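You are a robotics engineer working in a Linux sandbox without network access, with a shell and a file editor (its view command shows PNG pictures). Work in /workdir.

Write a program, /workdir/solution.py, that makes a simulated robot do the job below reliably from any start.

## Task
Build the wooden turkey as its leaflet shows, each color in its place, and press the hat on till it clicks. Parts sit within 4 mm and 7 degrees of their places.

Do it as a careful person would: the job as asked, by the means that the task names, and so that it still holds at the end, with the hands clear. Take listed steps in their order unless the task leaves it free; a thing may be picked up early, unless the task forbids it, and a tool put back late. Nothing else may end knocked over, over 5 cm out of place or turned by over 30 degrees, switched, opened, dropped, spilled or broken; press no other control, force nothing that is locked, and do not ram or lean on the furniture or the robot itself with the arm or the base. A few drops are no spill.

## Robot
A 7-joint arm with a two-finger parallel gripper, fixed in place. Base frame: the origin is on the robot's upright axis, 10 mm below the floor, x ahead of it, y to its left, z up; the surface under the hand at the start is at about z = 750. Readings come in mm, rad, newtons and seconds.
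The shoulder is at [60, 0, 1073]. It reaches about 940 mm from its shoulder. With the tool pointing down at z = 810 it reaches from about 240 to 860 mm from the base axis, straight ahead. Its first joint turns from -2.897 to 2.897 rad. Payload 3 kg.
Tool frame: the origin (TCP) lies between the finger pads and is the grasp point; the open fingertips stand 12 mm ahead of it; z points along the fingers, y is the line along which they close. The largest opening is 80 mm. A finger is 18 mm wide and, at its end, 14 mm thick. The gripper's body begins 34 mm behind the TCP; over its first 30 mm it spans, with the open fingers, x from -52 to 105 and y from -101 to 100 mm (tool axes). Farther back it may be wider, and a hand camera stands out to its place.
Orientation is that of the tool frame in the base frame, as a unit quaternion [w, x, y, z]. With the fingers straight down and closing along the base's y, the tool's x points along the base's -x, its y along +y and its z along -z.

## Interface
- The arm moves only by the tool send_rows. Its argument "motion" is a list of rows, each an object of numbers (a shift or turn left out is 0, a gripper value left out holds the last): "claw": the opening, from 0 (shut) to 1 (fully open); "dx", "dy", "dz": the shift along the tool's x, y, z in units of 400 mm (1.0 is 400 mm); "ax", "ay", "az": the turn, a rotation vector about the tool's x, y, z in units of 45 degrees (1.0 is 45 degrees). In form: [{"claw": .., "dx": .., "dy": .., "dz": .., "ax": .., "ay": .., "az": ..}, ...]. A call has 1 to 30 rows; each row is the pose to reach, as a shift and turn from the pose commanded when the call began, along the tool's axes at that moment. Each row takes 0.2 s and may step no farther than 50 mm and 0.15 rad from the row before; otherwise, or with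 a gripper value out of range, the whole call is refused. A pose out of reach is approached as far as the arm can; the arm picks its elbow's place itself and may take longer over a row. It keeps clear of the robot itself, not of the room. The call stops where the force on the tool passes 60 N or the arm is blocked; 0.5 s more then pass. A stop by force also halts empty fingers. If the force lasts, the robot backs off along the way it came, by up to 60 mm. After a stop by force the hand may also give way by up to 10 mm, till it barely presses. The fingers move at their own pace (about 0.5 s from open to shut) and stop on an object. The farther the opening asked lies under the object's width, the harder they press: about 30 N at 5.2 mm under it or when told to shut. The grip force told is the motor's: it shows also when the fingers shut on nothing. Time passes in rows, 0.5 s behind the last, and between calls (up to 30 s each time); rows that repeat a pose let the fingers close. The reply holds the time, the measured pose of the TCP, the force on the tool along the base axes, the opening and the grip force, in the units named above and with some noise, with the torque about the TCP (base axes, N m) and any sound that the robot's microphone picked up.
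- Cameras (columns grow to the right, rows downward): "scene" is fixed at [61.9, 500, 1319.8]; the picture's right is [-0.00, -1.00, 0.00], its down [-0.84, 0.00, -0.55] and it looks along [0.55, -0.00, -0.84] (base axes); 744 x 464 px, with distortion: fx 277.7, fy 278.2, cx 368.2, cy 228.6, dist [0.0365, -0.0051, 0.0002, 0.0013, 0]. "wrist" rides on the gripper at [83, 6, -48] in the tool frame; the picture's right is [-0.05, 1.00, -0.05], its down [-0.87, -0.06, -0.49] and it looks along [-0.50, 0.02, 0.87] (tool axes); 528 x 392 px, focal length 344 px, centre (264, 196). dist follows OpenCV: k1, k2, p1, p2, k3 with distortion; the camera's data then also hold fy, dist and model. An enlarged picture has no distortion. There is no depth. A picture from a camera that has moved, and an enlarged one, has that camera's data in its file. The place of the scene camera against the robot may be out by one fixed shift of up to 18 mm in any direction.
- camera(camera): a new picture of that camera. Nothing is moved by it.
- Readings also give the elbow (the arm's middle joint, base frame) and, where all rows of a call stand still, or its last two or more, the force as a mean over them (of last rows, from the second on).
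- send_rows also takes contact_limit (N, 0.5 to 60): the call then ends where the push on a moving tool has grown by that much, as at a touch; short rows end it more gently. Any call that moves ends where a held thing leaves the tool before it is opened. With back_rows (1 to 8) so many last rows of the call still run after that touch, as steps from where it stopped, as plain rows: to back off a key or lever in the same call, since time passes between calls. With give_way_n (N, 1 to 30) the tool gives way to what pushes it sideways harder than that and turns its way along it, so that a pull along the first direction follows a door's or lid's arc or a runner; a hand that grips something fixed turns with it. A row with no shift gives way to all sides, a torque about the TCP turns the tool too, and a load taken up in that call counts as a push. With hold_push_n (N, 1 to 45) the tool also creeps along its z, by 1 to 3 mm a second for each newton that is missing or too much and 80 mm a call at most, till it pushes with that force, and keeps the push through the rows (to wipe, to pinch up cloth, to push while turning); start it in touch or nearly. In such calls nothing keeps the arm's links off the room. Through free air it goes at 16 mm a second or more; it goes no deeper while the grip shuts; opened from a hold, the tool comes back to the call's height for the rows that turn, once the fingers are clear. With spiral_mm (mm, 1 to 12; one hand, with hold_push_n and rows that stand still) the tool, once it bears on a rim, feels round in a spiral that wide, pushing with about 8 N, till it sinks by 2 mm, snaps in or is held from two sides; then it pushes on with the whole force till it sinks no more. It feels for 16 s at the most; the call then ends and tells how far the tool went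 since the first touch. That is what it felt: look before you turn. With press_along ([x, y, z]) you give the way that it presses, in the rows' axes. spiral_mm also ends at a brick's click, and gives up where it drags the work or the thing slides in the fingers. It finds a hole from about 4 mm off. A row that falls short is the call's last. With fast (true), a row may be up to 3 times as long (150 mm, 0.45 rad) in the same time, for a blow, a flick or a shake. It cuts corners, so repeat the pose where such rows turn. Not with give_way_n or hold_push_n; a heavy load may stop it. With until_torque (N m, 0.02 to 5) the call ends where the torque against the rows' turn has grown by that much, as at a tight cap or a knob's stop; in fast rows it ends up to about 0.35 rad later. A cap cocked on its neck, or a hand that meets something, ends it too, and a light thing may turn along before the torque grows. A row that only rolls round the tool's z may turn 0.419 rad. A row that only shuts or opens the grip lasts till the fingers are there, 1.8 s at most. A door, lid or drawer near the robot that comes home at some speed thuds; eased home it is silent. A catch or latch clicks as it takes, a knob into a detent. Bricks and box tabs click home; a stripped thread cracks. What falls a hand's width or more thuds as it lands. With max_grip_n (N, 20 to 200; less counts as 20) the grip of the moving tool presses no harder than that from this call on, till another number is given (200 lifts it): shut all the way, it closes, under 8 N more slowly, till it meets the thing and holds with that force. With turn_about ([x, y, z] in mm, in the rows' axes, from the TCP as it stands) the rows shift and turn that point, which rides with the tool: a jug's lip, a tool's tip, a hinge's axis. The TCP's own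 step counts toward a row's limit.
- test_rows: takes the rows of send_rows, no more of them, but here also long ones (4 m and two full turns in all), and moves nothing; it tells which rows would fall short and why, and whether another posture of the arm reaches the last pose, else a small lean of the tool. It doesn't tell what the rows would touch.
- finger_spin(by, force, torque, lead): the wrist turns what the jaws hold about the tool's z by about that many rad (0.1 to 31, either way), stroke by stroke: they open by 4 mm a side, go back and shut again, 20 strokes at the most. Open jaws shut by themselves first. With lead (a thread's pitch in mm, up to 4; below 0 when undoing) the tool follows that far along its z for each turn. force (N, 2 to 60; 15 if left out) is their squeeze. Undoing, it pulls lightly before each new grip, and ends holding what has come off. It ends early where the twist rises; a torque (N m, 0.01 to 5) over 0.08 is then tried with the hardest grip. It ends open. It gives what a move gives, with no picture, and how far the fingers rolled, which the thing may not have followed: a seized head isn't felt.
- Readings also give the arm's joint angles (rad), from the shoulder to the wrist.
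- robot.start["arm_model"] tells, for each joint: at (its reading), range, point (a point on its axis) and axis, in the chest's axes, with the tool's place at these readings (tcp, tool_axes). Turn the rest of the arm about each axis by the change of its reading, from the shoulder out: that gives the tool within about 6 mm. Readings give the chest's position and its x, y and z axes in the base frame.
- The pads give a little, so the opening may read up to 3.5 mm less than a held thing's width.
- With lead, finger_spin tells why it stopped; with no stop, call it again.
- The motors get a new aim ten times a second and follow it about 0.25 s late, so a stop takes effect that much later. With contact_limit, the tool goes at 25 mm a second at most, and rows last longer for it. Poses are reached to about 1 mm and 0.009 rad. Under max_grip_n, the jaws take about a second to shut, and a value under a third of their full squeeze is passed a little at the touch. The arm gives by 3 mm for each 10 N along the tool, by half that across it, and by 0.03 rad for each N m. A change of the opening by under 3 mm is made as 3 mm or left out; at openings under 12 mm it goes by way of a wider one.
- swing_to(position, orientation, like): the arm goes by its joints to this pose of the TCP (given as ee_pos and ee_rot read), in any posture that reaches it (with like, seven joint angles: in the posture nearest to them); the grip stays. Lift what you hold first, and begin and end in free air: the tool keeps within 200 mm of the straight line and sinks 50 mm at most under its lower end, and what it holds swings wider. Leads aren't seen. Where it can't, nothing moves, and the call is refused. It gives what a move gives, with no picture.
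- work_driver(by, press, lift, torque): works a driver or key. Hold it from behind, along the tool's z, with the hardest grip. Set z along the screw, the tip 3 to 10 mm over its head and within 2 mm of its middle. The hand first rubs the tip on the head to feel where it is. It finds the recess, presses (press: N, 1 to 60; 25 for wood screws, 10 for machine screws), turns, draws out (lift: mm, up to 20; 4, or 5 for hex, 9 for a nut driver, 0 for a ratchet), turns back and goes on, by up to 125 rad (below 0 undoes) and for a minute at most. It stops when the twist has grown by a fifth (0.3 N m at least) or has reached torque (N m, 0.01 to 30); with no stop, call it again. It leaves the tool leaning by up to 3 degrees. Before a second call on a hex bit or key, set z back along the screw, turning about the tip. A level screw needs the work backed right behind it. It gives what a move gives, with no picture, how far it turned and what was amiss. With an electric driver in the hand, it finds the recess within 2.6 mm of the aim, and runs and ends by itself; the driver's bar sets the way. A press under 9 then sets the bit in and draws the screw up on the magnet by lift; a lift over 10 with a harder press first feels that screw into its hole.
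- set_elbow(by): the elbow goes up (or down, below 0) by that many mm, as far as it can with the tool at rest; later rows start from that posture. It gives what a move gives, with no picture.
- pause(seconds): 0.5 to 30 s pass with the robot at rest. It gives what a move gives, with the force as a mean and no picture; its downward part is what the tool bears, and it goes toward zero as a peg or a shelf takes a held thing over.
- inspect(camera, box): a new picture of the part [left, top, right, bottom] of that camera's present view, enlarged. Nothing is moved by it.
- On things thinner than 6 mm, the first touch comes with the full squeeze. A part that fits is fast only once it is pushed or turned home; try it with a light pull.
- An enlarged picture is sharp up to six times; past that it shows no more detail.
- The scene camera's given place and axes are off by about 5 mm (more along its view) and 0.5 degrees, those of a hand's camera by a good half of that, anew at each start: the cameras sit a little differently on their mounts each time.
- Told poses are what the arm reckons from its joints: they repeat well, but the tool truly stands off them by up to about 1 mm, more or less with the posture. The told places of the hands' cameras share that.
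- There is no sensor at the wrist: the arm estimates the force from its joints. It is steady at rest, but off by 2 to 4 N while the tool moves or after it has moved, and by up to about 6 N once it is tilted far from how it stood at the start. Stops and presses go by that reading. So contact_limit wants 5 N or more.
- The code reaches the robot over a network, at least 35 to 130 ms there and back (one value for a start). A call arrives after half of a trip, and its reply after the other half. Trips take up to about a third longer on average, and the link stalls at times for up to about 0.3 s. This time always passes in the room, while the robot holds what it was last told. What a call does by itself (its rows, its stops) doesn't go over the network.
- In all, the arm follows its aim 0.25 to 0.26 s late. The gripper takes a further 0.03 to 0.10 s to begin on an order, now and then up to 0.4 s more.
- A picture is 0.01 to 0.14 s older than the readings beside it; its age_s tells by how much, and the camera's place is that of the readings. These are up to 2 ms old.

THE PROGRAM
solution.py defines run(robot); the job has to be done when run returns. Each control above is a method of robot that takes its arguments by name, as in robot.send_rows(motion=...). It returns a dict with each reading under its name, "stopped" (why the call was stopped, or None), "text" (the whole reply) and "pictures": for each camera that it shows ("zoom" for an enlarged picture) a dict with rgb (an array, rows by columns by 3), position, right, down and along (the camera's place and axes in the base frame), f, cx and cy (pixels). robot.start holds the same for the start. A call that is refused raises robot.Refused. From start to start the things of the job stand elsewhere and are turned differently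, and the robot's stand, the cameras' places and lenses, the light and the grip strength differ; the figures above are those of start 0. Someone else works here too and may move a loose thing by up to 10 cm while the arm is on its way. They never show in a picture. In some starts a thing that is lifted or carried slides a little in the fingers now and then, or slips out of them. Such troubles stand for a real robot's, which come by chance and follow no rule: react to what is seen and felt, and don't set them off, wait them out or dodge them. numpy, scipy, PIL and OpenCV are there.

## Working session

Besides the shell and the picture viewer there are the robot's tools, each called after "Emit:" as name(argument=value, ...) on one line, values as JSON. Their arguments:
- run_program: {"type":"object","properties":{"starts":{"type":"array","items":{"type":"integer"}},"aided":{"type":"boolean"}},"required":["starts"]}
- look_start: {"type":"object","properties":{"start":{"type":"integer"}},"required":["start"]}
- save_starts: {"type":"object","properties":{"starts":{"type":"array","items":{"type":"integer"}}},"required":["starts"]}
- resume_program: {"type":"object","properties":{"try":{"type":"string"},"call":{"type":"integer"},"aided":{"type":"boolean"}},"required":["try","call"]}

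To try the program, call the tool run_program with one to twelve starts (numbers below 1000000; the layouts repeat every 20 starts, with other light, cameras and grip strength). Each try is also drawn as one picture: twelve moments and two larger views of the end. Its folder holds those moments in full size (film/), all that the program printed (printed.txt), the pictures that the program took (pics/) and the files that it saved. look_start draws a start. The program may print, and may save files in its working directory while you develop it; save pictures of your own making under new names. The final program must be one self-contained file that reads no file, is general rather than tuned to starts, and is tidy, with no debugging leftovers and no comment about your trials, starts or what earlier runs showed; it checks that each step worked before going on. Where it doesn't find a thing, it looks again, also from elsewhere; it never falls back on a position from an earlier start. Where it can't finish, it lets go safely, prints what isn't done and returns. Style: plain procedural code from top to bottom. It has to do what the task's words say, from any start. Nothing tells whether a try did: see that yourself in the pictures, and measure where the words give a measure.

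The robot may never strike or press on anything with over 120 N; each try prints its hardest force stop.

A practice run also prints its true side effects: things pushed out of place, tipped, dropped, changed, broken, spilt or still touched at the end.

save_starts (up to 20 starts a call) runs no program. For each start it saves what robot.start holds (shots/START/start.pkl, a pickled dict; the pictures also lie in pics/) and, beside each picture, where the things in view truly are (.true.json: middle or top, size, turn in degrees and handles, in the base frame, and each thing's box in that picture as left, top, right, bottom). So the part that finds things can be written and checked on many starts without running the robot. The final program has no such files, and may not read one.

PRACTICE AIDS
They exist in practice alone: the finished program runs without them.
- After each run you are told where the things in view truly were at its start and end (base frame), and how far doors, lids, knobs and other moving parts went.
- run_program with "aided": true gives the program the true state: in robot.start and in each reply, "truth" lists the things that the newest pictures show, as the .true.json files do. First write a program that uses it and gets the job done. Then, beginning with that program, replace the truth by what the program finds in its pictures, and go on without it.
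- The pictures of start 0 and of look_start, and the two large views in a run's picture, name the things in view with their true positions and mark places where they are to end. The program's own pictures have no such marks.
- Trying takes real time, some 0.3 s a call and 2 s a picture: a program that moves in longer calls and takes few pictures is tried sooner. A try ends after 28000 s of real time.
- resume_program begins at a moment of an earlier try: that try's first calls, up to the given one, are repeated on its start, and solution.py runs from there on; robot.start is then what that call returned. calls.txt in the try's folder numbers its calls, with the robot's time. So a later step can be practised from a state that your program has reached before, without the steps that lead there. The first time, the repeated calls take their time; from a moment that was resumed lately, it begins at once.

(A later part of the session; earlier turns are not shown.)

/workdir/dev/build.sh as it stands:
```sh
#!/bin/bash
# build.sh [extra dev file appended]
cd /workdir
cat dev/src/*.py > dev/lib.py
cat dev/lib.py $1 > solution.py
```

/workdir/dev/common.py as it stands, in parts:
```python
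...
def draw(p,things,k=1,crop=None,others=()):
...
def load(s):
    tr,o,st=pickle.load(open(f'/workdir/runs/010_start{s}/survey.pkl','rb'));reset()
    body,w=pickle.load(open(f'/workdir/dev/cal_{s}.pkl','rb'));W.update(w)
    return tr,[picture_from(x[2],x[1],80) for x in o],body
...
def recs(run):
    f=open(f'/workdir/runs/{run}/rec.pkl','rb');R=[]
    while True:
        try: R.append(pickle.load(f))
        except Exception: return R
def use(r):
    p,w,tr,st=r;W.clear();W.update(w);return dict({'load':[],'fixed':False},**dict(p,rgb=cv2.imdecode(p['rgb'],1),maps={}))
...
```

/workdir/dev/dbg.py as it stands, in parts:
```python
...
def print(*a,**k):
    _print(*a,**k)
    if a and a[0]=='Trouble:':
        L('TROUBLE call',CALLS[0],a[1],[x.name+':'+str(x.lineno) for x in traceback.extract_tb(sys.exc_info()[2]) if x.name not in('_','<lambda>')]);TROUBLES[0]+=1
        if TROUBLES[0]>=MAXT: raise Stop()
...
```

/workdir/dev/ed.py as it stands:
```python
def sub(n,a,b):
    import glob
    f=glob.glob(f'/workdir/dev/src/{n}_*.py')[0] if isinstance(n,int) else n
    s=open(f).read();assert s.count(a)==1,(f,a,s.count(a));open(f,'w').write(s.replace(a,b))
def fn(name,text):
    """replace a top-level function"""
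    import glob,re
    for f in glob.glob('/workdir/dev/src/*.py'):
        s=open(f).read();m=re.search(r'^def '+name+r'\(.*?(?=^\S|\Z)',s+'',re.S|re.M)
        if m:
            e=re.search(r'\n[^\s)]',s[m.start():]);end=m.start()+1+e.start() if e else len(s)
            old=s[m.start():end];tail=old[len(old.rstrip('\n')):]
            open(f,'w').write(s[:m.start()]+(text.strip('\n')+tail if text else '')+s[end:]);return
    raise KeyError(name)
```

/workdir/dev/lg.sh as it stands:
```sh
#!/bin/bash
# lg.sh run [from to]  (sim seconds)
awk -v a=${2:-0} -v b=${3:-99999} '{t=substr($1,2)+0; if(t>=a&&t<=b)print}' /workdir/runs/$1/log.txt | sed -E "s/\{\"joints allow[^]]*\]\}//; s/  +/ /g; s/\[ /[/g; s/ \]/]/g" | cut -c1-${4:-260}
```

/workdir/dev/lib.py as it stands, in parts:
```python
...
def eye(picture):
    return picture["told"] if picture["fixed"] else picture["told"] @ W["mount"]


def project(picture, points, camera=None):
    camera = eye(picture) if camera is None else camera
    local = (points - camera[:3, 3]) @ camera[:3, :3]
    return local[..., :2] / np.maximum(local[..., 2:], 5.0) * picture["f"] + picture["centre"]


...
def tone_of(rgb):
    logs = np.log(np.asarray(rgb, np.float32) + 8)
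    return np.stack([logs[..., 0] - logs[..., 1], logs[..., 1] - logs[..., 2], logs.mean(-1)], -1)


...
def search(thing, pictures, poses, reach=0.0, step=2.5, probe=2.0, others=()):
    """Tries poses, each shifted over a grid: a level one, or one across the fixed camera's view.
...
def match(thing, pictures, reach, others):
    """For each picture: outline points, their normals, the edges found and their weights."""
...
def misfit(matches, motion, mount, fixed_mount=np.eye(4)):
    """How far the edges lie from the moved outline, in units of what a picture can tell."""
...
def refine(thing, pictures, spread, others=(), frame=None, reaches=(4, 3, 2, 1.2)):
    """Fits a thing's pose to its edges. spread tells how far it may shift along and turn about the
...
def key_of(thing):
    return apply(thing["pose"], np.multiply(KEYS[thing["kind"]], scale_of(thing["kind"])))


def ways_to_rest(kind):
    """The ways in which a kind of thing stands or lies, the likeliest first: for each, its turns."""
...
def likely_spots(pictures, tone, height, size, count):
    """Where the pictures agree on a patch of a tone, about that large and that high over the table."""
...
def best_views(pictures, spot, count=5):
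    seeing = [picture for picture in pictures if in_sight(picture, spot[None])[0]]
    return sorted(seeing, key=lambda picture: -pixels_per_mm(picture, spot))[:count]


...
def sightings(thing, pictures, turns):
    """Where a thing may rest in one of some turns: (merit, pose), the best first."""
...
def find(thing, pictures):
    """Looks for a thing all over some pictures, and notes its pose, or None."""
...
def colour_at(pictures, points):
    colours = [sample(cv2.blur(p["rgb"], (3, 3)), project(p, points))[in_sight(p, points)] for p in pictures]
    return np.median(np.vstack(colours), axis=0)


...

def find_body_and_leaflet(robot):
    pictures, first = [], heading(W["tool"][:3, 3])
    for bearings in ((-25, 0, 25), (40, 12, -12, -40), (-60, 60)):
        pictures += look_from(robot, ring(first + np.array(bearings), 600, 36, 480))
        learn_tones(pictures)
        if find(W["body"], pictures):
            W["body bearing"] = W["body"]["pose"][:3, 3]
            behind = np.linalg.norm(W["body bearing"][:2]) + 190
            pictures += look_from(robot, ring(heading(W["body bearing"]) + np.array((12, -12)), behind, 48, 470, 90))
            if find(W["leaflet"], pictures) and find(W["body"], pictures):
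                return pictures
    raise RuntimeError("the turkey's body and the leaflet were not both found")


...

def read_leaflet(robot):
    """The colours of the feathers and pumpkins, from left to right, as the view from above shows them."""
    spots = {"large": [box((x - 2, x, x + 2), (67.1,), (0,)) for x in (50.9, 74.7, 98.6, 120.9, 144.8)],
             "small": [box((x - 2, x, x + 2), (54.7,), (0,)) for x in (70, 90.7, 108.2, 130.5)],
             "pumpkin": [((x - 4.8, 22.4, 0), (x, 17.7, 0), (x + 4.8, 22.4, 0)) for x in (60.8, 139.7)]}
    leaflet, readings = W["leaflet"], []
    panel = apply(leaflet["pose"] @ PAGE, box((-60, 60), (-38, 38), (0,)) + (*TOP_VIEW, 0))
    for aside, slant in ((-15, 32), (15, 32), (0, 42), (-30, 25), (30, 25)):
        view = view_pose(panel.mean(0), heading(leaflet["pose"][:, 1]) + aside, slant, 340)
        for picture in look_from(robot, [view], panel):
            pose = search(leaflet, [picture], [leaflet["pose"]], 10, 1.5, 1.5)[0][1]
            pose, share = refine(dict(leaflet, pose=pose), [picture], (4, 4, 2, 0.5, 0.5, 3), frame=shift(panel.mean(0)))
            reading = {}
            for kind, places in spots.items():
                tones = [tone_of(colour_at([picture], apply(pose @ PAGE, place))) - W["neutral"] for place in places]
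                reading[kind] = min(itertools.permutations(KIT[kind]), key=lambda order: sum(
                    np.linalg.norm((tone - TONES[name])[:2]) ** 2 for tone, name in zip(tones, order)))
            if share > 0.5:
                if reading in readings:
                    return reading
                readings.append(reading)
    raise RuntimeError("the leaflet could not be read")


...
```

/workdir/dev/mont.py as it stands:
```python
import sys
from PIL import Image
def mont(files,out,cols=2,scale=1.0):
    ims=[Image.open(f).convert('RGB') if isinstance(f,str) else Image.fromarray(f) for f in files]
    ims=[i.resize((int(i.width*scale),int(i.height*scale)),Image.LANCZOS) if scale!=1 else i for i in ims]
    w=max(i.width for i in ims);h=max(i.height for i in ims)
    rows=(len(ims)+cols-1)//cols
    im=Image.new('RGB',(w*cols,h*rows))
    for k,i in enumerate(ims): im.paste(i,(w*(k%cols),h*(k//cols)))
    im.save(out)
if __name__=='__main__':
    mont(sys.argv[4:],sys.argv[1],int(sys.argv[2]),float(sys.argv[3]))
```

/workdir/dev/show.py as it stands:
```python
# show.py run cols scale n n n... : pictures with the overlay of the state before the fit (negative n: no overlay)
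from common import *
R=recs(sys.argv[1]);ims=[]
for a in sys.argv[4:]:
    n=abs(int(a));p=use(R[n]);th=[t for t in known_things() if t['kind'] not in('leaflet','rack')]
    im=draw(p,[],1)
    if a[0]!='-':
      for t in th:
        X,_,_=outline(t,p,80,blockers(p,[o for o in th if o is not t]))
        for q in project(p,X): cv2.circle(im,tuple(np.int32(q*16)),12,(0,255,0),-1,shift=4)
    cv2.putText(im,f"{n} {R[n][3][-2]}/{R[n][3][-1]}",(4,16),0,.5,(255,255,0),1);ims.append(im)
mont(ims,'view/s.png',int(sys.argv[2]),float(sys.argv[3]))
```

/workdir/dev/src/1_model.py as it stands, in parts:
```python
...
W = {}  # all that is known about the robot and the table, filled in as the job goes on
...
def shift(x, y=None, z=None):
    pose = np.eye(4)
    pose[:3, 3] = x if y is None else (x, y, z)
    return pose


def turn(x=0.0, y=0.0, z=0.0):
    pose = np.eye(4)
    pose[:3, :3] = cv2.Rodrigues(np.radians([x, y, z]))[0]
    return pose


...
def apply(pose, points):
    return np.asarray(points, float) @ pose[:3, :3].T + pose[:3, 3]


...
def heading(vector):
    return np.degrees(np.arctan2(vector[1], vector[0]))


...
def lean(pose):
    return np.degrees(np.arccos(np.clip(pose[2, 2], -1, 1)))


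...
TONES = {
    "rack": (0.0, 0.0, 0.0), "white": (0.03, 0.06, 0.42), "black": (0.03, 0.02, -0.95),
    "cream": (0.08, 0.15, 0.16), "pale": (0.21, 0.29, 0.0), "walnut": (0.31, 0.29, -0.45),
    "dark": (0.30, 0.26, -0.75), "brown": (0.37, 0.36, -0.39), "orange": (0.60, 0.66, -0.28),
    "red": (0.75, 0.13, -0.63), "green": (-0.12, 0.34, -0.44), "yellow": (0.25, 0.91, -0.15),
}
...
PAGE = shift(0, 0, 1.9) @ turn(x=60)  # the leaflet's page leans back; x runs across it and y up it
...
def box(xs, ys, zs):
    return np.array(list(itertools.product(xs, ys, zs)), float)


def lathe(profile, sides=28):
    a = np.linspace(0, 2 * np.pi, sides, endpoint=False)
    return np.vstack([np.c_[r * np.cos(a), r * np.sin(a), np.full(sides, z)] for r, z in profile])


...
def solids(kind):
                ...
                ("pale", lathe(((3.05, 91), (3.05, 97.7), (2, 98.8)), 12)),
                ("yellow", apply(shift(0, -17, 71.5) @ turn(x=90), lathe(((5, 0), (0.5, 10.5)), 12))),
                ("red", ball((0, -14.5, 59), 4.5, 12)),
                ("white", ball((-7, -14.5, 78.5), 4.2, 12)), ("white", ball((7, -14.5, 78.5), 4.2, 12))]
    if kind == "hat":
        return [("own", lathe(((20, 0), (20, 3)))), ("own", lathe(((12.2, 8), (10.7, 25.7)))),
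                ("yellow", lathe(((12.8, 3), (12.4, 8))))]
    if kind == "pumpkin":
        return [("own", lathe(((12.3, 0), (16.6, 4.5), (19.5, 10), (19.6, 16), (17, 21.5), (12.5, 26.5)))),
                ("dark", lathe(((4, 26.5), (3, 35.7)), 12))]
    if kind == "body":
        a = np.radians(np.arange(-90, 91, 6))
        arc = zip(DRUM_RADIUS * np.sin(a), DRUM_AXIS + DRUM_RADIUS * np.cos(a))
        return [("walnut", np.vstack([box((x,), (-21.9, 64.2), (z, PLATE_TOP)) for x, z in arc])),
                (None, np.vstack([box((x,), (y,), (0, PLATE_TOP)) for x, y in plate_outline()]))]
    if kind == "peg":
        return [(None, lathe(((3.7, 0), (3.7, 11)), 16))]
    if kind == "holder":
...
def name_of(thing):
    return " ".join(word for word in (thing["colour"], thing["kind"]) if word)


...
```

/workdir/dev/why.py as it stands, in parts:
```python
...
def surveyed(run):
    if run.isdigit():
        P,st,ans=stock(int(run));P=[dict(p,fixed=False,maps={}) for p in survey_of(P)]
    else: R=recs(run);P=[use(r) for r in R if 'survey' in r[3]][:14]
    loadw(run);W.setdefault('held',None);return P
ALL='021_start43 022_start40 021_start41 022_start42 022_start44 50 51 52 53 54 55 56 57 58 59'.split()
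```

```bash
cd /workdir/dev; cat > x1.py <<'E'
from common import *
ims=[]
for run in sys.argv[1:]:
    R=recs(run);fi=[i for i,r in enumerate(R) if 'find_body_and_leaflet' in r[3]][:5];li=[i for i,r in enumerate(R) if 'read_leaflet' in r[3]]
    P=[use(R[i]) for i in fi];lf=W['leaflet'];find(lf,P);k=key_of(lf);pose0=lf['pose'];lf['pose']=None
    S=likely_spots(P,'walnut',k[2]-W['table']+5,85,30);d=np.linalg.norm((S-k)[:,:2],axis=1)
    b=W['body'];kb=key_of(b);b['pose']=None;S=likely_spots(P[:3],'walnut',kb[2]-W['table']+5,100,30);db=np.linalg.norm((S-kb)[:,:2],axis=1)
    print(run,d.argmin(),len(d),d.min().round(),'body',db.argmin(),db.min().round())
    if run=='024_start62': continue
    p=use(R[li[-1]]);lf=W['leaflet'];lf['pose']=pose0
    pose=search(lf,[p],[pose0],10,1.5,1.5)[0][1];pose,share=refine(dict(lf,pose=pose),[p],(4,4,2,.5,.5,3),frame=shift(k))
    im=draw(p,[],1)
    for x,y in [(x,67.1) for x in (50.9, 74.7, 98.6, 120.9, 144.8)]+[(x,54.7) for x in (70, 90.7, 108.2, 130.5)]+[(60.8,17.7),(139.7,17.7)]:
        cv2.circle(im,tuple(np.int32(project(p,apply(pose@PAGE,(x,y,0))))),2,(0,255,255),-1)
    im=im[::-1,::-1].copy()
    cv2.putText(im,f"{run[4:]} {share:.2f} "+[l for l in open(f'/workdir/runs/{run}/printed.txt') if l[0]!='T'][0].strip(),(4,22),0,.7,(255,0,0),2);ims.append(im)
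mont(ims,'../view/s.png',4,.7)
E
python x1.py 024_start62 024_start79 021_start40 021_start41 021_start42 021_start43 021_start44 024_start72 024_start63
```

```text
024_start62 2 27 6.0 body 0 16.0
024_start79 0 30 15.0 body 3 23.0
021_start40 1 30 10.0 body 0 16.0
021_start41 0 21 7.0 body 0 43.0
021_start42 0 30 7.0 body 0 44.0
021_start43 2 30 6.0 body 0 3.0
021_start44 0 27 6.0 body 0 14.0
024_start72 0 24 11.0 body 0 64.0
024_start63 0 19 5.0 body 0 24.0
```

View /workdir/view/s.png

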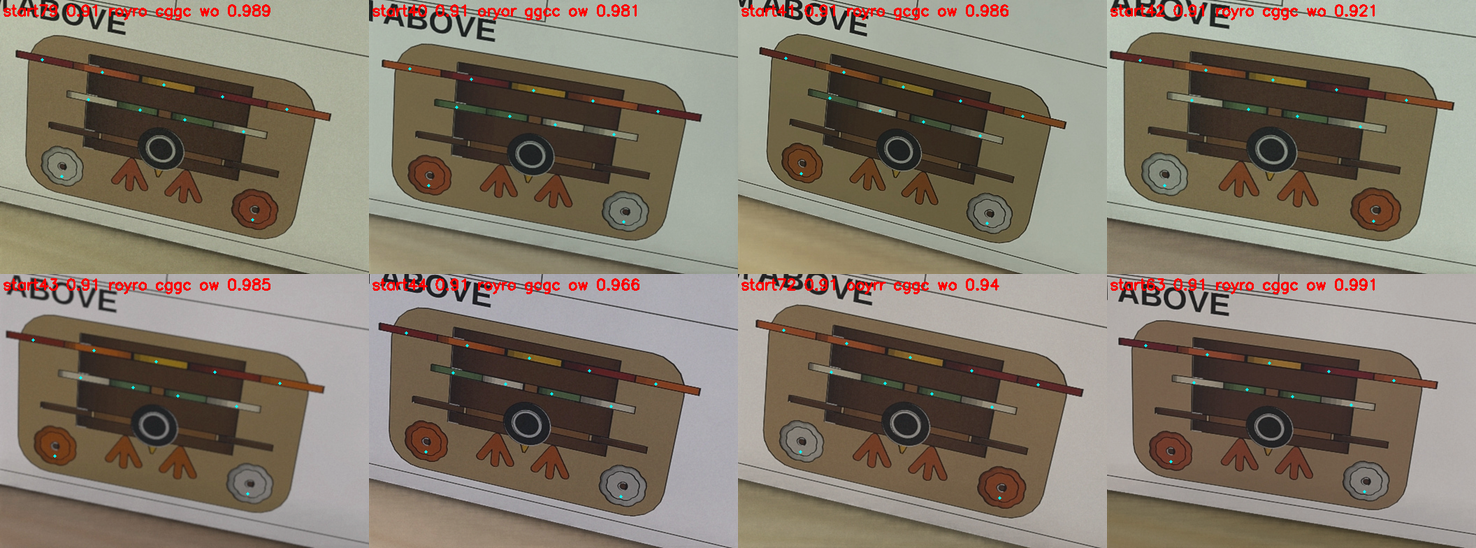

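```bash
cd /workdir/dev; cat > t_body.py <<'E'
from common import *
for run in sys.argv[1:]:
    R=recs(run);P=[use(R[i]) for i in range(5)];use(R[4]);b=W['body'];o=[]
    for n in (3,5):
        b['pose']=None;W['leaflet']['pose']=None
        if n==5: find(W['leaflet'],P)
        S=sightings(b,P[:n],ways_to_rest('body')[0]);o.append(f"{np.round([m for m,_ in S[:5]],2)} {key_of(dict(b,pose=S[0][1])).round()[:2]} {heading(S[0][1][:,0]):.0f}")
    use(R[26]);print(run,*o,'true',key_of(W['body']).round()[:2],round(heading(W['body']['pose'][:,0])))
E
export OMP_NUM_THREADS=1 OPENBLAS_NUM_THREADS=1; python t_body.py 024_start62 024_start79 021_start40 021_start41 015_start53 015_start54 > /tmp/a & python t_body.py 021_start42 021_start43 021_start44 024_start72 024_start63  015_start56 015_start57; wait; cat /tmp/a; cd ..; dev/lg.sh 024_start79 200 99999 170 | grep -E "find|TROUBLE|PUSHBODY|BODY|MEASURE|set_in|END" | head -70
```

```text
021_start42 [0.73 0.19 0.14 0.09 0.07] [671.  92.] -165 [0.23 0.12 0.1  0.09 0.09] [655.  92.] -167 true [655.  91.] -165
021_start43 [0.6  0.17 0.16 0.15 0.14] [534. 196.] 100 [0.61 0.15 0.12 0.09] [536. 196.] 100 true [536. 198.] 100
021_start44 [0.79 0.18 0.13 0.12 0.07] [438. 487.] -120 [0.79 0.17 0.1  0.09 0.07] [438. 487.] -120 true [440. 489.] -120
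024_start72 [0.76 0.23 0.13 0.11 0.06] [545. 419.] -155 [0.68 0.17 0.12 0.11 0.06] [543. 417.] -156 true [542. 414.] -155
024_start63 [0.73 0.26 0.17 0.16] [531. 194.] 100 [0.63 0.15 0.15 0.14] [536. 196.] 99 true [537. 199.] 100
015_start56 [0.76 0.19 0.19 0.19 0.14] [498. 260.] -12 [0.78 0.15 0.15 0.14 0.13] [498. 261.] -12 true [501. 259.] -12
015_start57 [0.76 0.24 0.1  0.08 0.07] [390. 280.] 77 [0.67 0.11 0.08 0.07] [391. 283.] 77 true [390. 283.] 77
024_start62 [0.62 0.22 0.18 0.16 0.15] [663.  90.] -165 [0.58 0.17 0.13 0.11 0.11] [660.  89.] -165 true [656.  91.] -164
024_start79 [0.49 0.18 0.18 0.11 0.11] [474. 409.] 115 [0.19 0.12 0.11 0.1  0.07] [488. 391.] -90 true [475. 413.] 114
021_start40 [0.6  0.21 0.16 0.15 0.07] [408. 411.] 126 [0.54 0.15 0.12 0.11 0.07] [408. 410.] 125 true [407. 411.] 125
021_start41 [0.57 0.18 0.11 0.09 0.09] [564. 115.] -159 [0.6  0.19 0.12 0.08 0.08] [571. 119.] -158 true [565. 112.] -159
015_start53 [0.7  0.15 0.14 0.13 0.12] [486. 264.] -114 [0.64 0.14 0.13 0.11 0.1 ] [484. 262.] -114 true [483. 261.] -114
015_start54 [0.67 0.21 0.18 0.17 0.16] [400. 231.] 161 [0.77 0.13 0.1  0.09 0.07] [401. 230.] 161 true [407. 232.] 162
[212|40] find rack None 0.72 (array([256., 595., 753.]), 0)
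[212|41] find rack None 0.72 (array([615., 133., 753.]), 0)
[212|42] find leaflet None 0.65 (array([662., 544., 882.]), 0)
[212|43] find large red 0.71 (array([400., 594., 818.]), 2)
[212|43] find large red 0.64 (array([239., 637., 818.]), 2)
[212|44] find large orange 0.65 (array([348., 664., 819.]), 2)
[212|46] find large orange 0.57 (array([291., 566., 819.]), 2)
[212|47] find large yellow 0.77 (array([297., 732., 819.]), 2)
[212|47] find small green 0.78 (array([642., 274., 799.]), 1)
[212|48] find small green 0.77 (array([110., 587., 799.]), 0)
[212|49] find small cream 0.71 (array([740., 137., 800.]), 0)
[212|50] find small cream 0.65 (array([596., 8., 799.]), 0)
[212|54] find head brown 0.89 (array([609., 102., 767.]), 83)
[212|55] find wing dark 0.77 (array([702., 236., 789.]), 1)
[212|56] find wing dark 0.65 (array([573., 165., 789.]), 1)
[212|56] find hat black 0.62 (array([210., 496., 768.]), 1)
[212|59] find pumpkin orange 0.3 False
[212|60] find pumpkin white 0.76 (array([649., 219., 773.]), 1)
[243|66] PUSHBODY 40
[280|67] BODY 64 [0.89, 0.89, 0.4, 0.4] [-0.1 0.9 0.1 -0. 0.1 -0.]
[327|69] set_in True [-0.1 0.5 -0.2] true-est [-0.2 0.4 1.1] tilt 47 47.5
[376|71] set_in True [-0.2 -0.2 -0.4] true-est [-0.2 0.7 0.5] tilt 48 48.2
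[429|72] set_in True [-0.4 0.2 -0.6] true-est [-0.4 0.5 0.5] tilt 24 23.8
[476|74] set_in True [0.1 0.4 -0.2] true-est [-0.2 -0.2 0.7] tilt 24 24.3
[526|76] set_in True [-0.1 -0.5 -0.4] true-est [-0.4 0.4 0.7] tilt 0 0.4
[598|84] set_in True [-0.1 0.4 -0.3] true-est [-0.9 -0.1 0.7] tilt 36 35.8
[651|87] set_in True [-0.1 0.4 0.1] true-est [-0.2 0.5 1.] tilt 36 36.1
[708|93] set_in True [-0.6 0.4 -0.3] true-est [-0.5 1.3 0.5] tilt 12 11.8
[776|96] set_in False [0.7 0.5 19.4] true-est [-1.5 0.1 4.6] tilt 10 12.1
[792|97] MEASURE 152 [0.89, 0.88, 0.89] [-0.5 -0.5 -0.5 0.1 1.6 -0.2] true-est [-0.1 0.3 2.8] tilt 39 40.7 UNSURE
[809|99] MEASURE 157 [0.89, 0.88, 0.88] [0.4 0.2 2.5 0. -1. 0.1] true-est [-0.3 0.4 0.1] tilt 39 39.9 
[827|99] set_in True [-0.1 0.2 -0.4] true-est [0.1 0.5 0.2] tilt 12 12.3
[901|108] set_in True [-0.3 0.5 -0.5] true-est [-1.2 -0.1 0.4] tilt 58 57.7
[956|112] set_in True [0.2 0.4 -0.4] true-est [-0.6 0.5 1.2] tilt 58 58.0
[1038|124] MEASURE 199 [0.86, 0.84, 0.83] [-0.9 0.1 0.1 2. 1.3 1.9] true-est [-0.6 -0. 0.4] tilt 40 39.8 UNSURE
[1060|129] MEASURE 204 [0.83, 0.8, 0.8] [-0.6 0.1 0.9 0.4 -0.2 0.4] true-est [0.6 0.3 -0.2] tilt 43 42.7 
[1080|132] set_in True [0. -0.3 -1.2] true-est [-0.3 0.5 -0.1] tilt 0 0.2
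[1132|137] set_in True [0.6 -0.8 -0.1] true-est [-0.3 0.4 0.5] tilt 0 0.2
[1214|140] set_in True [0.2 0.5 -1.9] true-est [-1. 0. 1.2] tilt 0 0.3
[1306|149] set_in False [-1.9 -3.4 10.5] true-est [-1.1 0.2 1.] tilt 1 0.7
[1322|150] MEASURE 243 [0.92, 0.92, 0.93] [-0.4 0.1 -0.8 0.1 -3.5 0.] true-est [-1.4 0.6 0.9] tilt 56 53.0 UNSURE
[1338|152] MEASURE 248 [0.92, 0.89, 0.9] [-2.7 0.1 1.3 -0.2 3.5 -0.1] true-est [-0.2 0.4 -0.2] tilt 56 56.4 
[1356|152] set_in True [0.6 -0. 1.3] true-est [-0.9 0.4 1.] tilt 2 0.1
[1361|152] TROUBLE call 928 no orange pumpkin was found ['run:1807', 'build:1761', 'advance:1686']
[1423|154] BODY 268 [0.76, 0.69, 0.47, 0.23] [-0.5 -0.1 0.4 -0. -0. -0.3]
[1444|159] find pumpkin orange 0.38 (array([640., 20., 773.]), 1)
[1444|161] PUSHBODY None
[1522|168] set_in False [5.2 -0. 10.4] true-est [-0.1 0.5 1.9] tilt 1 0.4
[1540|169] MEASURE 284 [0.9, 0.94, 0.9] [-1.2 -0. -0.4 0.7 -10.2 -0.] true-est [-0.3 -0.1 -0.6] tilt 44 46.8 
[1571|170] set_in True [2.4 -4.1 -0.8] true-est [0.1 1.3 0.3] tilt 4 0.2
[1595|172] END
```

```bash
cd /workdir; dev/lg.sh 024_start79 1225 1310 330; dev/lg.sh 024_start79 1340 1360 330;  dev/lg.sh 024_start79 1445 1600 330
```

```text
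[1239|141] follow body [228, 229, 230, 231] [0.76, 0.76] [-0.7 -0. 0.2 -0. -0. -0.1] 
[1239|141] follow red large [228, 229, 230, 231] [0.88, 0.91] [-0.6 0.1 -0.4 0. 3. -0.2] 
[1239|141] follow red large [228, 229, 230, 231] [0.95, 0.95] [-0.4 0. 0.2 -0.1 2.7 0.9] 
[1239|141] follow orange large [228, 229, 230, 231] [0.96, 0.96] [-0.9 -0.5 0.1 -0.4 3. 0.8] 
[1239|141] follow orange large [228, 229, 230, 231] [0.93, 0.93] [-1.8 -1. -0.2 -0.3 3.5 0.2] 
[1239|141] follow yellow large [228, 229, 230, 231] [0.98, 0.98] [-0.2 0.8 0.2 0.4 0.1 0.4] 
[1239|142] follow green small [228, 229, 230, 231] [0.88, 0.89] [0.3 0.4 0. 0. -2.4 0.6] 
[1239|142] follow green small [228, 229, 230, 231] [0.85, 0.85] [-0.1 -0. 0.3 -0.1 2.6 -0.] 
[1239|142] follow cream small [228, 229, 230, 231] [0.86, 0.86] [-1.1 -0.5 0.5 -0.7 3.4 0.8] 
[1239|142] follow cream small [228, 229, 230, 231] [0.9, 0.9] [1.4 -0.6 0.3 -0.8 -3.4 -0.1] 
[1239|142] follow brown head [228, 229, 230, 231] [0.79, 0.79] [-0.1 0.2 0. -0. 0.1 -1.8] 
[1239|142] follow dark wing [228, 229, 230, 231] [0.83, 0.84] [0.5 0.5 -0.2 1. -3.2 1.4] 
[1239|142] follow dark wing [228, 229, 230, 231] [0.81, 0.8] [0.4 0.3 -0.9 -0.7 -2.8 -0.5] 
[1239|142] follow black hat [228, 229, 230, 231] [0.88, 0.88] [-0. -0.2 -1. -0.2 0.4 -0.8] 
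[1239|143] ADV call 858
[1250|143] EXAMINE white pumpkin 234 [0.8, 0.8, 0.8, 0.53, 0.63] [0.6 -0.1 -0.4 -0.3 -1.3 1.9] at [649.1 218.5 773.] lean 0.1
[1250|148] FETCH call 867 white pumpkin cost 2.6 w 5.9 tilt 16 to peg
[1261|148] follow white pumpkin [235] [0.69, 0.7] [0.5 0.3 0.1 -0.6 -0. -0.5] 
[1264|148] follow white pumpkin [236] [0.71, 0.71] [0.4 -0.1 -0. -0.2 -0.9 2.3] 
[1273|149] hold 237 [0.81, 0.74, 0.76, 0.5] [0. 0.7 0.2 0.5 -0.3 0.1] w 5.8 
[1273|149] PUT call 880 white pumpkin cost 2.6 to peg
[1276|149] hold 238 [0.92, 0.92, 0.92, 0.81] [0.5 -0.3 0.5 -0.3 -0.6 0.2] w 5.8 
[1276|149] follow body [238] [0.69, 0.56] [0.3 0. -0.4 0. 0. 0.2] 
[1283|149] hold 239 [0.75, 0.74, 0.75, 0.64] [0.4 0. 0. 0. -0.4 0.1] w 5.8 
[1283|149] follow body [238, 239] [0.69, 0.63] [0.1 0.2 -0.1 0. 0. -0.1] 
[1288|149] mv [0.5 0.5 13.] F [0.6 -1.4 1.4] stopped in row 18: the force on the tool changed by as much as was ask 
[1288|149] PUSH 12 ee_pos: [536.6, 344.2, 820.0] | wrist_force: [0.7, 1.3, 7.9] | mean force: [0.36, -1.02, 8.21] | ft_torque: [-0.04, 0.2, 0.04] | gripper_width: 5.8 | grasp_force: 22.2 | the tool went since the first touch: [0.3, -3.8, -1.7]
[1306|149] mv None F [0.7 1.3 7.9] None {'the tool went since the first touch': [0.3, -3.8, -1.7]}
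[1306|149] mv [0.1 -4.7 -3.1] F [0.5 1.1 4.1] None 
[1306|149] set_in False [-1.9 -3.4 10.5] true-est [-1.1 0.2 1.] tilt 1 0.7
[1310|149] ADV call 892
[1344|152] hold 249 [0.77, 0.79, 0.77, 0.64] [1.6 -0.2 0.1 -0.3 -1.6 -0.1] w 5.8 
[1344|152] follow body [249] [0.68, 0.66] [-0.1 -0.4 -0.1 -0. 0. -0.] 
[1350|152] hold 250 [0.66, 0.65, 0.65, 0.64] [0. -0. 0. -0. -0. 0.] w 5.8 
[1350|152] follow body [249, 250] [0.66, 0.64] [0. 0. 0.1 -0. 0. 0.] 
[1356|152] mv [0.5 0.4 2.3] F [0.9 -2.7 5.6] None 
[1356|152] set_in True [0.6 -0. 1.3] true-est [-0.9 0.4 1.] tilt 2 0.1
[1356|152] release F [0.9 -2.7 5.6]
[1462|162] EXAMINE orange pumpkin 275 [0.51, 0.51, 0.51, 0.31, 0.33] [0.1 0. -0.2 -0.5 -0.6 -3.6] at [639.7 19.7 772.7] lean 0.3
[1462|167] FETCH call 1004 orange pumpkin cost 2.9 w 5.9 tilt 16 to peg
[1473|167] follow orange pumpkin [276] [0.82, 0.82] [0.8 -0.2 0.5 -0.7 -0.2 1.2] 
[1476|167] follow orange pumpkin [277] [0.82, 0.82] [0.6 0.2 -0. -0.1 -1.1 1.4] 
[1485|167] hold 278 [0.83, 0.83, 0.79, 0.4] [0.2 0.8 0.3 0.5 -0.3 -0.] w 5.8 
[1485|167] PUT call 1017 orange pumpkin cost 2.9 to peg
[1492|168] hold 279 [0.91, 0.92, 0.91, 0.71] [0.7 -0.7 0.2 -0.6 -0.8 0.1] w 5.8 
[1492|168] follow body [279] [0.83, 0.83] [0.4 -0.2 0.3 -0. -0. 0.2] 
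[1498|168] hold 280 [0.92, 0.93, 0.92, 0.83] [0.1 0.2 0.1 0.2 0. 0.1] w 5.8 
[1498|168] follow body [279, 280] [0.78, 0.78] [0.2 0. 0.3 0. -0. -0.2] 
[1504|168] mv [0.1 0.4 13.] F [-2.1 -0.5 1.7] stopped in row 17: the force on the tool changed by as much as was ask 
[1504|168] PUSH 12 ee_pos: [466.3, 509.3, 820.0] | wrist_force: [-0.3, -0.8, 9.0] | mean force: [-0.04, -0.65, 7.92] | ft_torque: [-0.03, 0.19, 0.09] | gripper_width: 6.1 | grasp_force: 22.0 | the tool went since the first touch: [1.4, 4.5, -1.5]
[1521|168] mv None F [-0.3 -0.8 9.] None {'the tool went since the first touch': [1.4, 4.5, -1.5]}
[1522|168] mv [1.5 4.3 -3.4] F [0.6 -0.2 4.9] None 
[1522|168] set_in False [5.2 -0. 10.4] true-est [-0.1 0.5 1.9] tilt 1 0.4
[1526|168] mv [-0.5 -1. -2.] F [-0.2 -1.3 -1.3] None 
[1526|168] ADV call 1031
[1528|169] mv [-0.2 -0.9 -1.9] F [0. 0.4 1.3] None 
[1534|169] hold 281 [0.86, 0.85, 0.88, 0.25] [-6.8 3. 1.6 3.4 7.5 -0.1] w 6.1 UNSURE
[1539|169] hold 283 [0.89, 0.9, 0.9, 0.83] [0. -0. 0. -0. -0. 0.] w 6.1 
[1540|169] MEASURE 284 [0.9, 0.94, 0.9] [-1.2 -0. -0.4 0.7 -10.2 -0.] true-est [-0.3 -0.1 -0.6] tilt 44 46.8 
[1540|169] PUT call 1043 orange pumpkin cost 1.3 to peg
[1548|170] hold 285 [0.91, 0.91, 0.91, 0.84] [0.1 -0.4 0.2 -0.4 -0.5 0.1] w 6.1 
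[1548|170] follow body [285] [0.8, 0.8] [-0. 0.3 -0.1 0. 0. 0.2] 
[1554|170] hold 286 [0.91, 0.92, 0.91, 0.89] [0. 0. 0. -0. -0. -0.] w 6.1 
[1554|170] follow body [285, 286] [0.75, 0.75] [-0. 0.2 -0. 0. 0. -0.1] 
[1559|170] mv [0.3 0.4 12.5] F [-0.6 -0.8 2.2] stopped in row 17: the force on the tool changed by as much as was ask 
[1559|170] PUSH 12 ee_pos: [469.7, 505.8, 807.9] | wrist_force: [0.7, 0.5, 0.0] | mean force: [-0.29, -0.96, 8.61] | ft_torque: [-0.1, 0.36, 0.16] | gripper_width: 6.4 | grasp_force: 21.8 | the tool went since the first touch: [4.2, 0.1, -12.1] | stopped in row 15: it sank and bears again, or is held from two sides; the commande
[1571|170] mv None F [0.7 0.5 0.] stopped in row 15: it sank and bears again, or is held from two sides; {'the tool went since the first touch': [4.2, 0.1, -12.1]}
[1571|170] set_in True [2.4 -4.1 -0.8] true-est [0.1 1.3 0.3] tilt 4 0.2
[1571|170] release F [0.7 0.5 0.]
[1595|170] follow body [287, 288, 289, 290] [0.72, 0.72] [-2.3 -1. -0.3 0. -0. -1.1] 
[1595|170] follow red large [287, 288, 289, 290] [0.89, 0.89] [-0.2 -0.1 -0.4 -0.2 2.7 0.3] 
[1595|171] follow red large [287, 288, 289, 290] [0.94, 0.94] [-0.7 0.2 0. -0.2 3. 1.2] 
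[1595|171] follow orange large [287, 288, 289, 290] [0.95, 0.95] [-0.5 -0.1 -0.1 -0.3 2.9 0.9] 
[1595|171] follow orange large [287, 288, 289, 290] [0.89, 0.88] [-1.4 -0.8 -0. -0.3 3.4 0.2] 
[1595|171] follow yellow large [287, 288, 289, 290] [0.97, 0.97] [-0.3 0.8 0.1 0.5 0.1 0.7] 
[1595|171] follow green small [287, 288, 289, 290] [0.88, 0.88] [0.3 0.1 0.1 -0.1 -2.5 -0.2] 
[1595|171] follow green small [287, 288, 289, 290] [0.87, 0.88] [-0.7 -0.4 0.4 -0.4 3.1 -0.5] 
[1595|171] follow cream small [287, 288, 289, 290] [0.84, 0.84] [-1.3 -0.3 0.4 -0.6 3.5 -0.1] 
[1595|171] follow cream small [287, 288, 289, 290] [0.9, 0.9] [1.3 -0.4 0.3 -0.4 -3.3 0.] 
[1595|172] follow brown head [287, 288, 289, 290] [0.79, 0.79] [0.1 0. 0.1 -0.1 0.1 -1.4] 
[1595|172] follow dark wing [287, 288, 289, 290] [0.83, 0.82] [0. 0.1 -0.3 0.9 -2.8 1.4] 
[1595|172] follow dark wing [287, 288, 289, 290] [0.78, 0.79] [0.2 0.7 -1. -0.1 -2.5 -0.] 
[1595|172] follow black hat [287, 288, 289, 290] [0.85, 0.85] [0. -0.2 -1.1 -0.3 0.1 0.4] 
[1595|172] follow orange pumpkin [287, 288, 289, 290] [0.89, 0.89] [0.2 0.5 0.4 0.1 0.1 0.4] 
[1595|172] follow white pumpkin [287, 288, 289, 290] [0.86, 0.86] [-0.2 0. 0.4 0.1 0.7 1.1] 
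[1595|172] END
```

```bash
cd /workdir; python dev/show.py 024_start79 4 0.75 273 274 276 277 278 280 236 239
```

```text
(no output)
```

View /workdir/view/s.png

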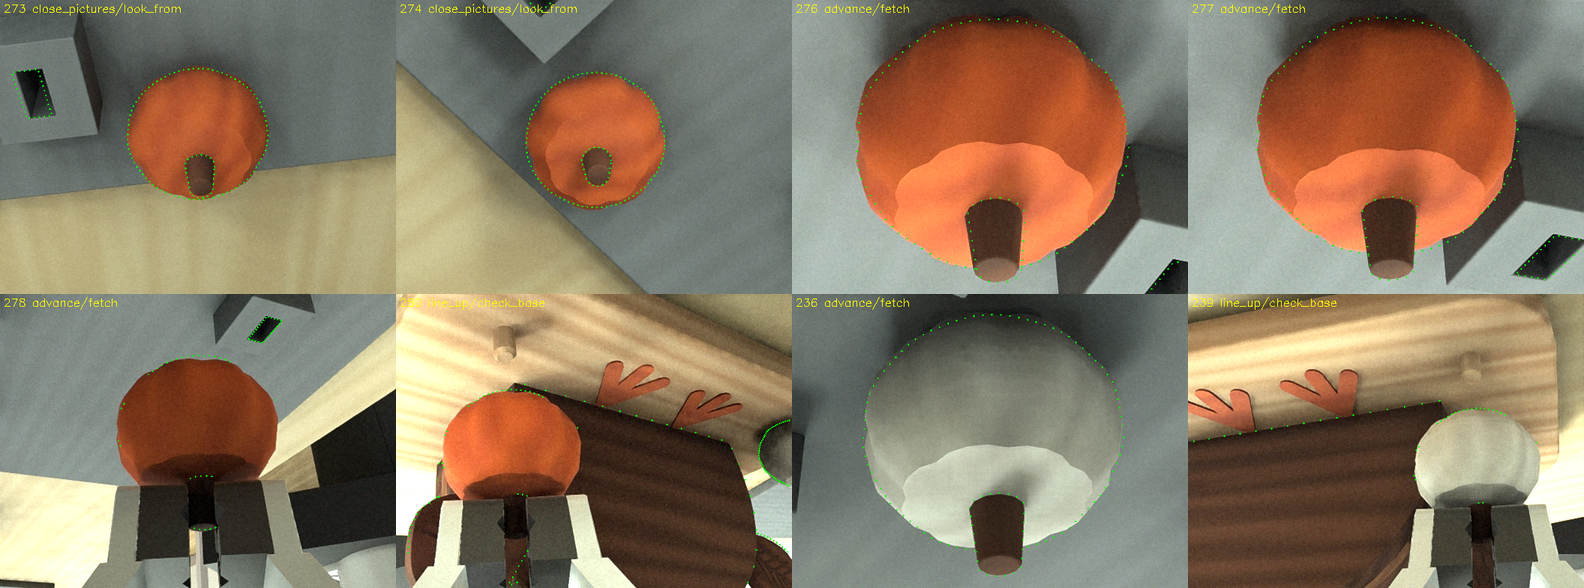

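```bash
cd /workdir/dev; cat > x1.py <<'E'
from common import *
import copy
from scipy.optimize import least_squares
D=[]
for run in ('024_start79','024_start72','024_start63','021_start41'):
    R=recs(run)
    for l in open(f'/workdir/runs/{run}/log.txt'):
        if 'EXAMINE' in l and 'pumpkin' in l:
            w=l.split();col=w[2]
            try:n=int(w[4])
            except: continue
            idx=[i for i in range(n-2,n+4) if R[i][3][-1]=='fetch' or 'close_pictures' in R[i][3]][:5]
            P=[use(R[i]) for i in idx];t=[t for t in W['parts'] if t['kind']=='pumpkin' and t['colour']==col][0]
            c=colour_at(P[:3],apply(t['pose'],lathe(((10,24),),8)))
            print(run,col,idx,round(lean(t['pose'])),tone_of(c)-W['neutral'],TONES[col])
            if lean(t['pose'])<10: D.append((dict(W),t,P))
pickle.dump(D,open('/tmp/pump.pkl','wb'))
E
python x1.py; cat > x2.py <<'E'
from common import *
D=pickle.load(open('/tmp/pump.pkl','rb'));s0=lib.solids
def setp(v):
    def solids(kind):
        if kind!='pumpkin': return s0(kind)
        a=np.linspace(0,2*np.pi,32,endpoint=False);lob=np.tile(1+v[11]/20*(np.cos(8*a)-1),6)
        L=lathe(((v[0],0),(v[1],v[6]),(v[2],v[7]),(v[3],v[8]),(v[4],v[9]),(v[5],v[10])),32);L[:,:2]*=lob[:,None]
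        return [('own',L),('dark',lathe(((v[12],v[10]),(v[13],v[14])),12))]
    lib.solids=solids
def cost(v,refit=False):
    setp(v);E=[];S=[]
    for w,t,P in D:
        W.clear();W.update(w,shapes={})
        if refit:
            t['pose'],s=max((refine(dict(t,pose=t['pose']@turn(z=a)),P,(3,3,.3,.1,.1,15)) for a in ((0,22) if refit>1 else (0,))),key=lambda f:f[1]);S.append(s)
        m=match(t,P,1.2,());e=misfit(m,np.eye(4),W['mount']);w_=np.concatenate([x[4] for x in m]);E.append((w_*np.log1p(e**2/2)).sum()/w_.sum())
    if refit: print(np.round(S,2))
    return np.mean(E)
v=np.array([12.3,16.6,19.5,19.6,17,12.5,4.5,10,16,21.5,26.5,0,4,3,35.7]);print(cost(v,1))
v[:6]+=.5;v[11]=.8
for it in range(6):
    c=cost(v,2 if it<2 else 1);st=.5 if it<3 else .2
    for i in range(len(v)):
        for sg in (1,-1):
            for _ in range(3):
                u=v.copy();u[i]+=sg*st*(.5 if i==11 else 1);cu=cost(u)
                if cu<c: v,c=u,cu
                else: break
    print(round(c,3),v)
E
OMP_NUM_THREADS=1 python x2.py
```

```text
024_start79 white [232, 233, 234, 235, 236] 1 [0.03 0.06 0.49] (0.03, 0.06, 0.42)
024_start79 orange [273, 274, 275, 276, 277] 1 [ 0.69  0.48 -0.22] (0.6, 0.66, -0.28)
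024_start72 white [196, 197, 198, 199, 200] 0 [0.03 0.05 0.47] (0.03, 0.06, 0.42)
024_start72 orange [204, 205, 206, 207, 208] 1 [ 0.57  0.54 -0.15] (0.6, 0.66, -0.28)
024_start63 orange [180, 181, 182, 183, 184] 0 [ 0.6   0.52 -0.21] (0.6, 0.66, -0.28)
024_start63 white [188, 189, 190, 191, 192] 66 [0.02 0.06 0.32] (0.03, 0.06, 0.42)
021_start41 orange [175, 176, 177, 178, 179] 0 [ 0.52  0.69 -0.09] (0.6, 0.66, -0.28)
021_start41 white [183, 184, 185, 186, 187] 0 [0.03 0.06 0.53] (0.03, 0.06, 0.42)
[0.76 0.83 0.83 0.89 0.86 0.89 0.84]
0.44807689165483244
[0.8  0.88 0.86 0.95 0.92 0.97 0.87]
0.299 [13.3 17.6 20.  20.1 18.  13.   5.   9.5 16.  21.  26.5  0.8  4.   3.  35.7]
[0.82 0.92 0.88 0.96 0.95 0.98 0.89]
0.294 [13.3 17.6 20.  20.1 18.  13.   5.   9.5 16.  21.  26.5  0.8  4.   3.  35.7]
[0.83 0.92 0.88 0.96 0.95 0.98 0.88]
0.294 [13.3 17.6 20.  20.1 18.  13.   5.   9.5 16.  21.  26.5  0.8  4.   3.  35.7]
[0.83 0.92 0.88 0.96 0.94 0.98 0.88]
0.287 [13.3 17.8 20.  20.1 18.  13.   5.   9.3 16.  21.  26.7  0.7  4.   3.  35.7]
[0.84 0.92 0.87 0.95 0.96 0.97 0.89]
0.263 [13.3 17.6 20.  20.1 18.  12.8  5.   9.5 15.4 21.  26.7  0.6  4.   3.  35.7]
[0.84 0.92 0.88 0.96 0.97 0.98 0.89]
0.259 [13.3 17.6 20.  20.1 18.  12.8  5.   9.9 15.  21.  26.7  0.6  4.   3.  35.7]
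```

```bash
cd /workdir/dev; cat > /tmp/e.py <<'E'
from ed import *
sub(1,'''        return [("own", lathe(((12.3, 0), (16.6, 4.5), (19.5, 10), (19.6, 16), (17, 21.5), (12.5, 26.5)))),
                ("dark", lathe(((4, 26.5), (3, 35.7)), 12))]''','''        flesh = lathe(((13.3, 0), (17.6, 5), (20, 10), (20.1, 15), (18, 21), (12.8, 26.7)), 32)
        flesh[:, :2] *= np.resize((1, 0.97, 0.94, 0.97), (len(flesh), 1))
        return [("own", flesh), ("dark", lathe(((4, 26.7), (3, 35.7)), 12))]''')
E
PYTHONPATH=$PYTHONPATH:. python /tmp/e.py; ./build.sh dev/dbg.py; cat mkw.py; sed -n 1,30p why.py
```

```text
# rebuild offline worlds from recorded surveys with the current perception -> dev/world/NAME.pkl
from why import *
import os;os.makedirs('dev/world',exist_ok=True)
for run in sys.argv[1:] or ALL:
    P=surveyed(run);ans=W.get('ans') or pickle.load(open(f'dev/w_{run}.pkl','rb'))[1]
    for p in W['parts']: p['pose']=None
    for t in W['things']: t.setdefault('seat',None)
    find_racks(P)
    for p in W['parts']: find(p,P)
    find_clutter(P);W['ans']=ans;n=run.split('start')[-1]
    pickle.dump(dict(W,shapes={}),open(f'dev/world/{n}.pkl','wb'));print(n,[round(p['merit'],2) for p in W['parts'] if p['merit']<.55],flush=True)
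from common import *
def loadw(s):
    if s[0]=='w': w=pickle.load(open(f'dev/world/{s[1:]}.pkl','rb'));ans=w['ans']
    elif s.isdigit(): w,ans=pickle.load(open(f'dev/w_{s}.pkl','rb'))
    else: w=pickle.load(open(f'runs/{s}/w0.pkl','rb'));ans=w['ans']
    W.clear();W.update(w);W['shapes']={}
    for g,(x,y) in zip(W['pegs'],PEGS): g['within']=sized(shift(x,y,PLATE_TOP))
    r=W['arm']['range']
    if r[0,0]<-2.77: r+=(.06,-.06);r[2]=(-1.1,1.1);r[3,0]=.62
    r[3,0]=.68
    return leaflet_steps(ans)
def mount_upto(steps,k):
    for kind,col,base,within in sum(steps[:k],[]):
        p=[p for p in W['parts'] if p['kind']==kind and p['colour']==col and not p['base']][0];p.update(base=base,within=within)
    known_things()
def culprit(tool,op,part):
    res=[(hand_room(tool,op,cKDTree(np.zeros((1,3)))),'ground/fence'),(hand_room(tool,op,cKDTree(W['clutter']))+.01,'clutter')]
    for t in known_things(part):
        if t['kind']!='rack': res.append((hand_room(tool,op,cKDTree(apply(t['pose'],shape('large')['cloud']*(.78,0,1)) if t['kind']=='large' and t['base'] else cloud_of(t)))+.02,t['kind']))
    r=min(res);return f"{r[1]}{r[0]:.0f}"
def why(tool,op,ways,part,around):
    c=stop_cost(tool,op,ways,around,{})[0]
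    if c<np.inf: return f'OK{c:.1f}'+culprit(tool,op,part)
    if hand_room(tool,op,around)<=1.5: return 'hit '+culprit(tool,op,part)
    j=posture_for(tool)
    if j is None: return 'reach'
    if arm_room(j,around)<5: return f'arm{arm_room(j,around):.0f}'
    for tag,way in (('back',tool[:3,2]*-HOVER),('out',ways[-1])):
        h=shift(way)@tool
        if posture_for(raised(h,h[2,3]+50),j) is None or posture_for(h,j) is None: return tag+' reach'
```

```bash
cd /workdir; sed -n 30,70p dev/why.py | grep -A14 "def surveyed\|^ALL"; cat > dev/t_tone.py <<'E'
from why import *
import collections
T=collections.defaultdict(list)
for run in ALL+['024_start62','024_start63','024_start72','024_start79']:
    P=surveyed(run)
    for t in W['parts']+[W['body']]:
        if t['pose'] is None: continue
        k=key_of(t);V=best_views(P,k)
        if not V: continue
        try: T[name_of(t)].append(tone_of(colour_at(V,k+box((-3,3),(-3,3),(0,))))-W['neutral'])
        except Exception: pass
    T['table'].append(W['table tone']-W['neutral'])
for k,v in T.items():
    v=np.array(v);h=np.degrees(np.arctan2(v[:,1],v[:,0]));s=np.hypot(v[:,0],v[:,1]);q=(0,10,50,90,100)
    print(f"{k:15}",np.median(v,0),'hue',np.percentile(h,q).round(),'str',np.percentile(s,q),'br',np.percentile(v[:,2],q))
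E
OMP_NUM_THREADS=1 python dev/t_tone.py 2>&1 | tail -20
```

```text
def surveyed(run):
    if run.isdigit():
        P,st,ans=stock(int(run));P=[dict(p,fixed=False,maps={}) for p in survey_of(P)]
    else: R=recs(run);P=[use(r) for r in R if 'survey' in r[3]][:14]
    loadw(run);W.setdefault('held',None);return P
ALL='021_start43 022_start40 021_start41 022_start42 022_start44 50 51 52 53 54 55 56 57 58 59'.split()
Traceback (most recent call last):
  File "/workdir/dev/t_tone.py", line 5, in <module>
    P=surveyed(run)
  File "/workdir/dev/why.py", line 45, in surveyed
    loadw(run);W.setdefault('held',None);return P
    ~~~~~^^^^^
  File "/workdir/dev/why.py", line 5, in loadw
    else: w=pickle.load(open(f'runs/{s}/w0.pkl','rb'));ans=w['ans']
                        ~~~~^^^^^^^^^^^^^^^^^^^^^^^^^
FileNotFoundError: [Errno 2] No such file or directory: 'runs/024_start62/w0.pkl'
```

```bash
cd /workdir; sed -i "s/\['024_start62','024_start63'/['024_start63'/" dev/t_tone.py; OMP_NUM_THREADS=1 python dev/t_tone.py 2>&1 | tail -20
```

```text
red large       [ 0.75  0.08 -0.59] hue [-2. -0.  6. 15. 18.] str [0.64 0.68 0.75 0.82 0.87] br [-0.68 -0.67 -0.59 -0.48 -0.34]
orange large    [ 0.6   0.59 -0.37] hue [35. 36. 44. 50. 52.] str [0.68 0.75 0.84 0.95 0.97] br [-0.44 -0.41 -0.37 -0.22 -0.12]
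yellow large    [ 0.27  0.88 -0.14] hue [69. 71. 73. 76. 76.] str [0.78 0.83 0.91 1.07 1.1 ] br [-0.21 -0.2  -0.14 -0.01  0.08]
green small     [-0.11  0.34 -0.46] hue [102. 103. 107. 111. 113.] str [0.29 0.33 0.36 0.39 0.42] br [-0.63 -0.59 -0.46 -0.3  -0.2 ]
cream small     [0.08 0.16 0.1 ] hue [54. 57. 63. 69. 73.] str [0.14 0.15 0.18 0.19 0.22] br [-0.06 -0.02  0.1   0.25  0.42]
brown head      [ 0.35  0.35 -0.36] hue [36. 41. 45. 49. 53.] str [0.46 0.46 0.5  0.56 0.6 ] br [-0.49 -0.45 -0.36 -0.29 -0.22]
dark wing       [ 0.29  0.22 -0.69] hue [22. 31. 38. 44. 49.] str [0.32 0.33 0.37 0.43 0.47] br [-0.94 -0.82 -0.69 -0.52 -0.26]
black hat       [ 0.02  0.01 -0.73] hue [-62.  -2.  26. 121. 162.] str [0.01 0.01 0.03 0.05 0.08] br [-1.03 -0.89 -0.73 -0.64 -0.6 ]
orange pumpkin  [ 0.57  0.59 -0.09] hue [36. 38. 45. 51. 54.] str [0.71 0.74 0.8  0.95 1.01] br [-0.32 -0.27 -0.09 -0.02  0.  ]
white pumpkin   [0.03 0.06 0.49] hue [53. 55. 65. 77. 88.] str [0.05 0.06 0.07 0.08 0.08] br [0.39 0.41 0.49 0.55 0.62]
body            [ 0.28  0.24 -0.39] hue [24. 35. 40. 46. 47.] str [0.33 0.34 0.37 0.43 0.45] br [-0.6  -0.5  -0.39 -0.33 -0.31]
table           [0.13 0.26 0.27] hue [48. 54. 62. 75. 77.] str [0.23 0.24 0.29 0.36 0.42] br [0.14 0.16 0.27 0.34 0.39]
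```

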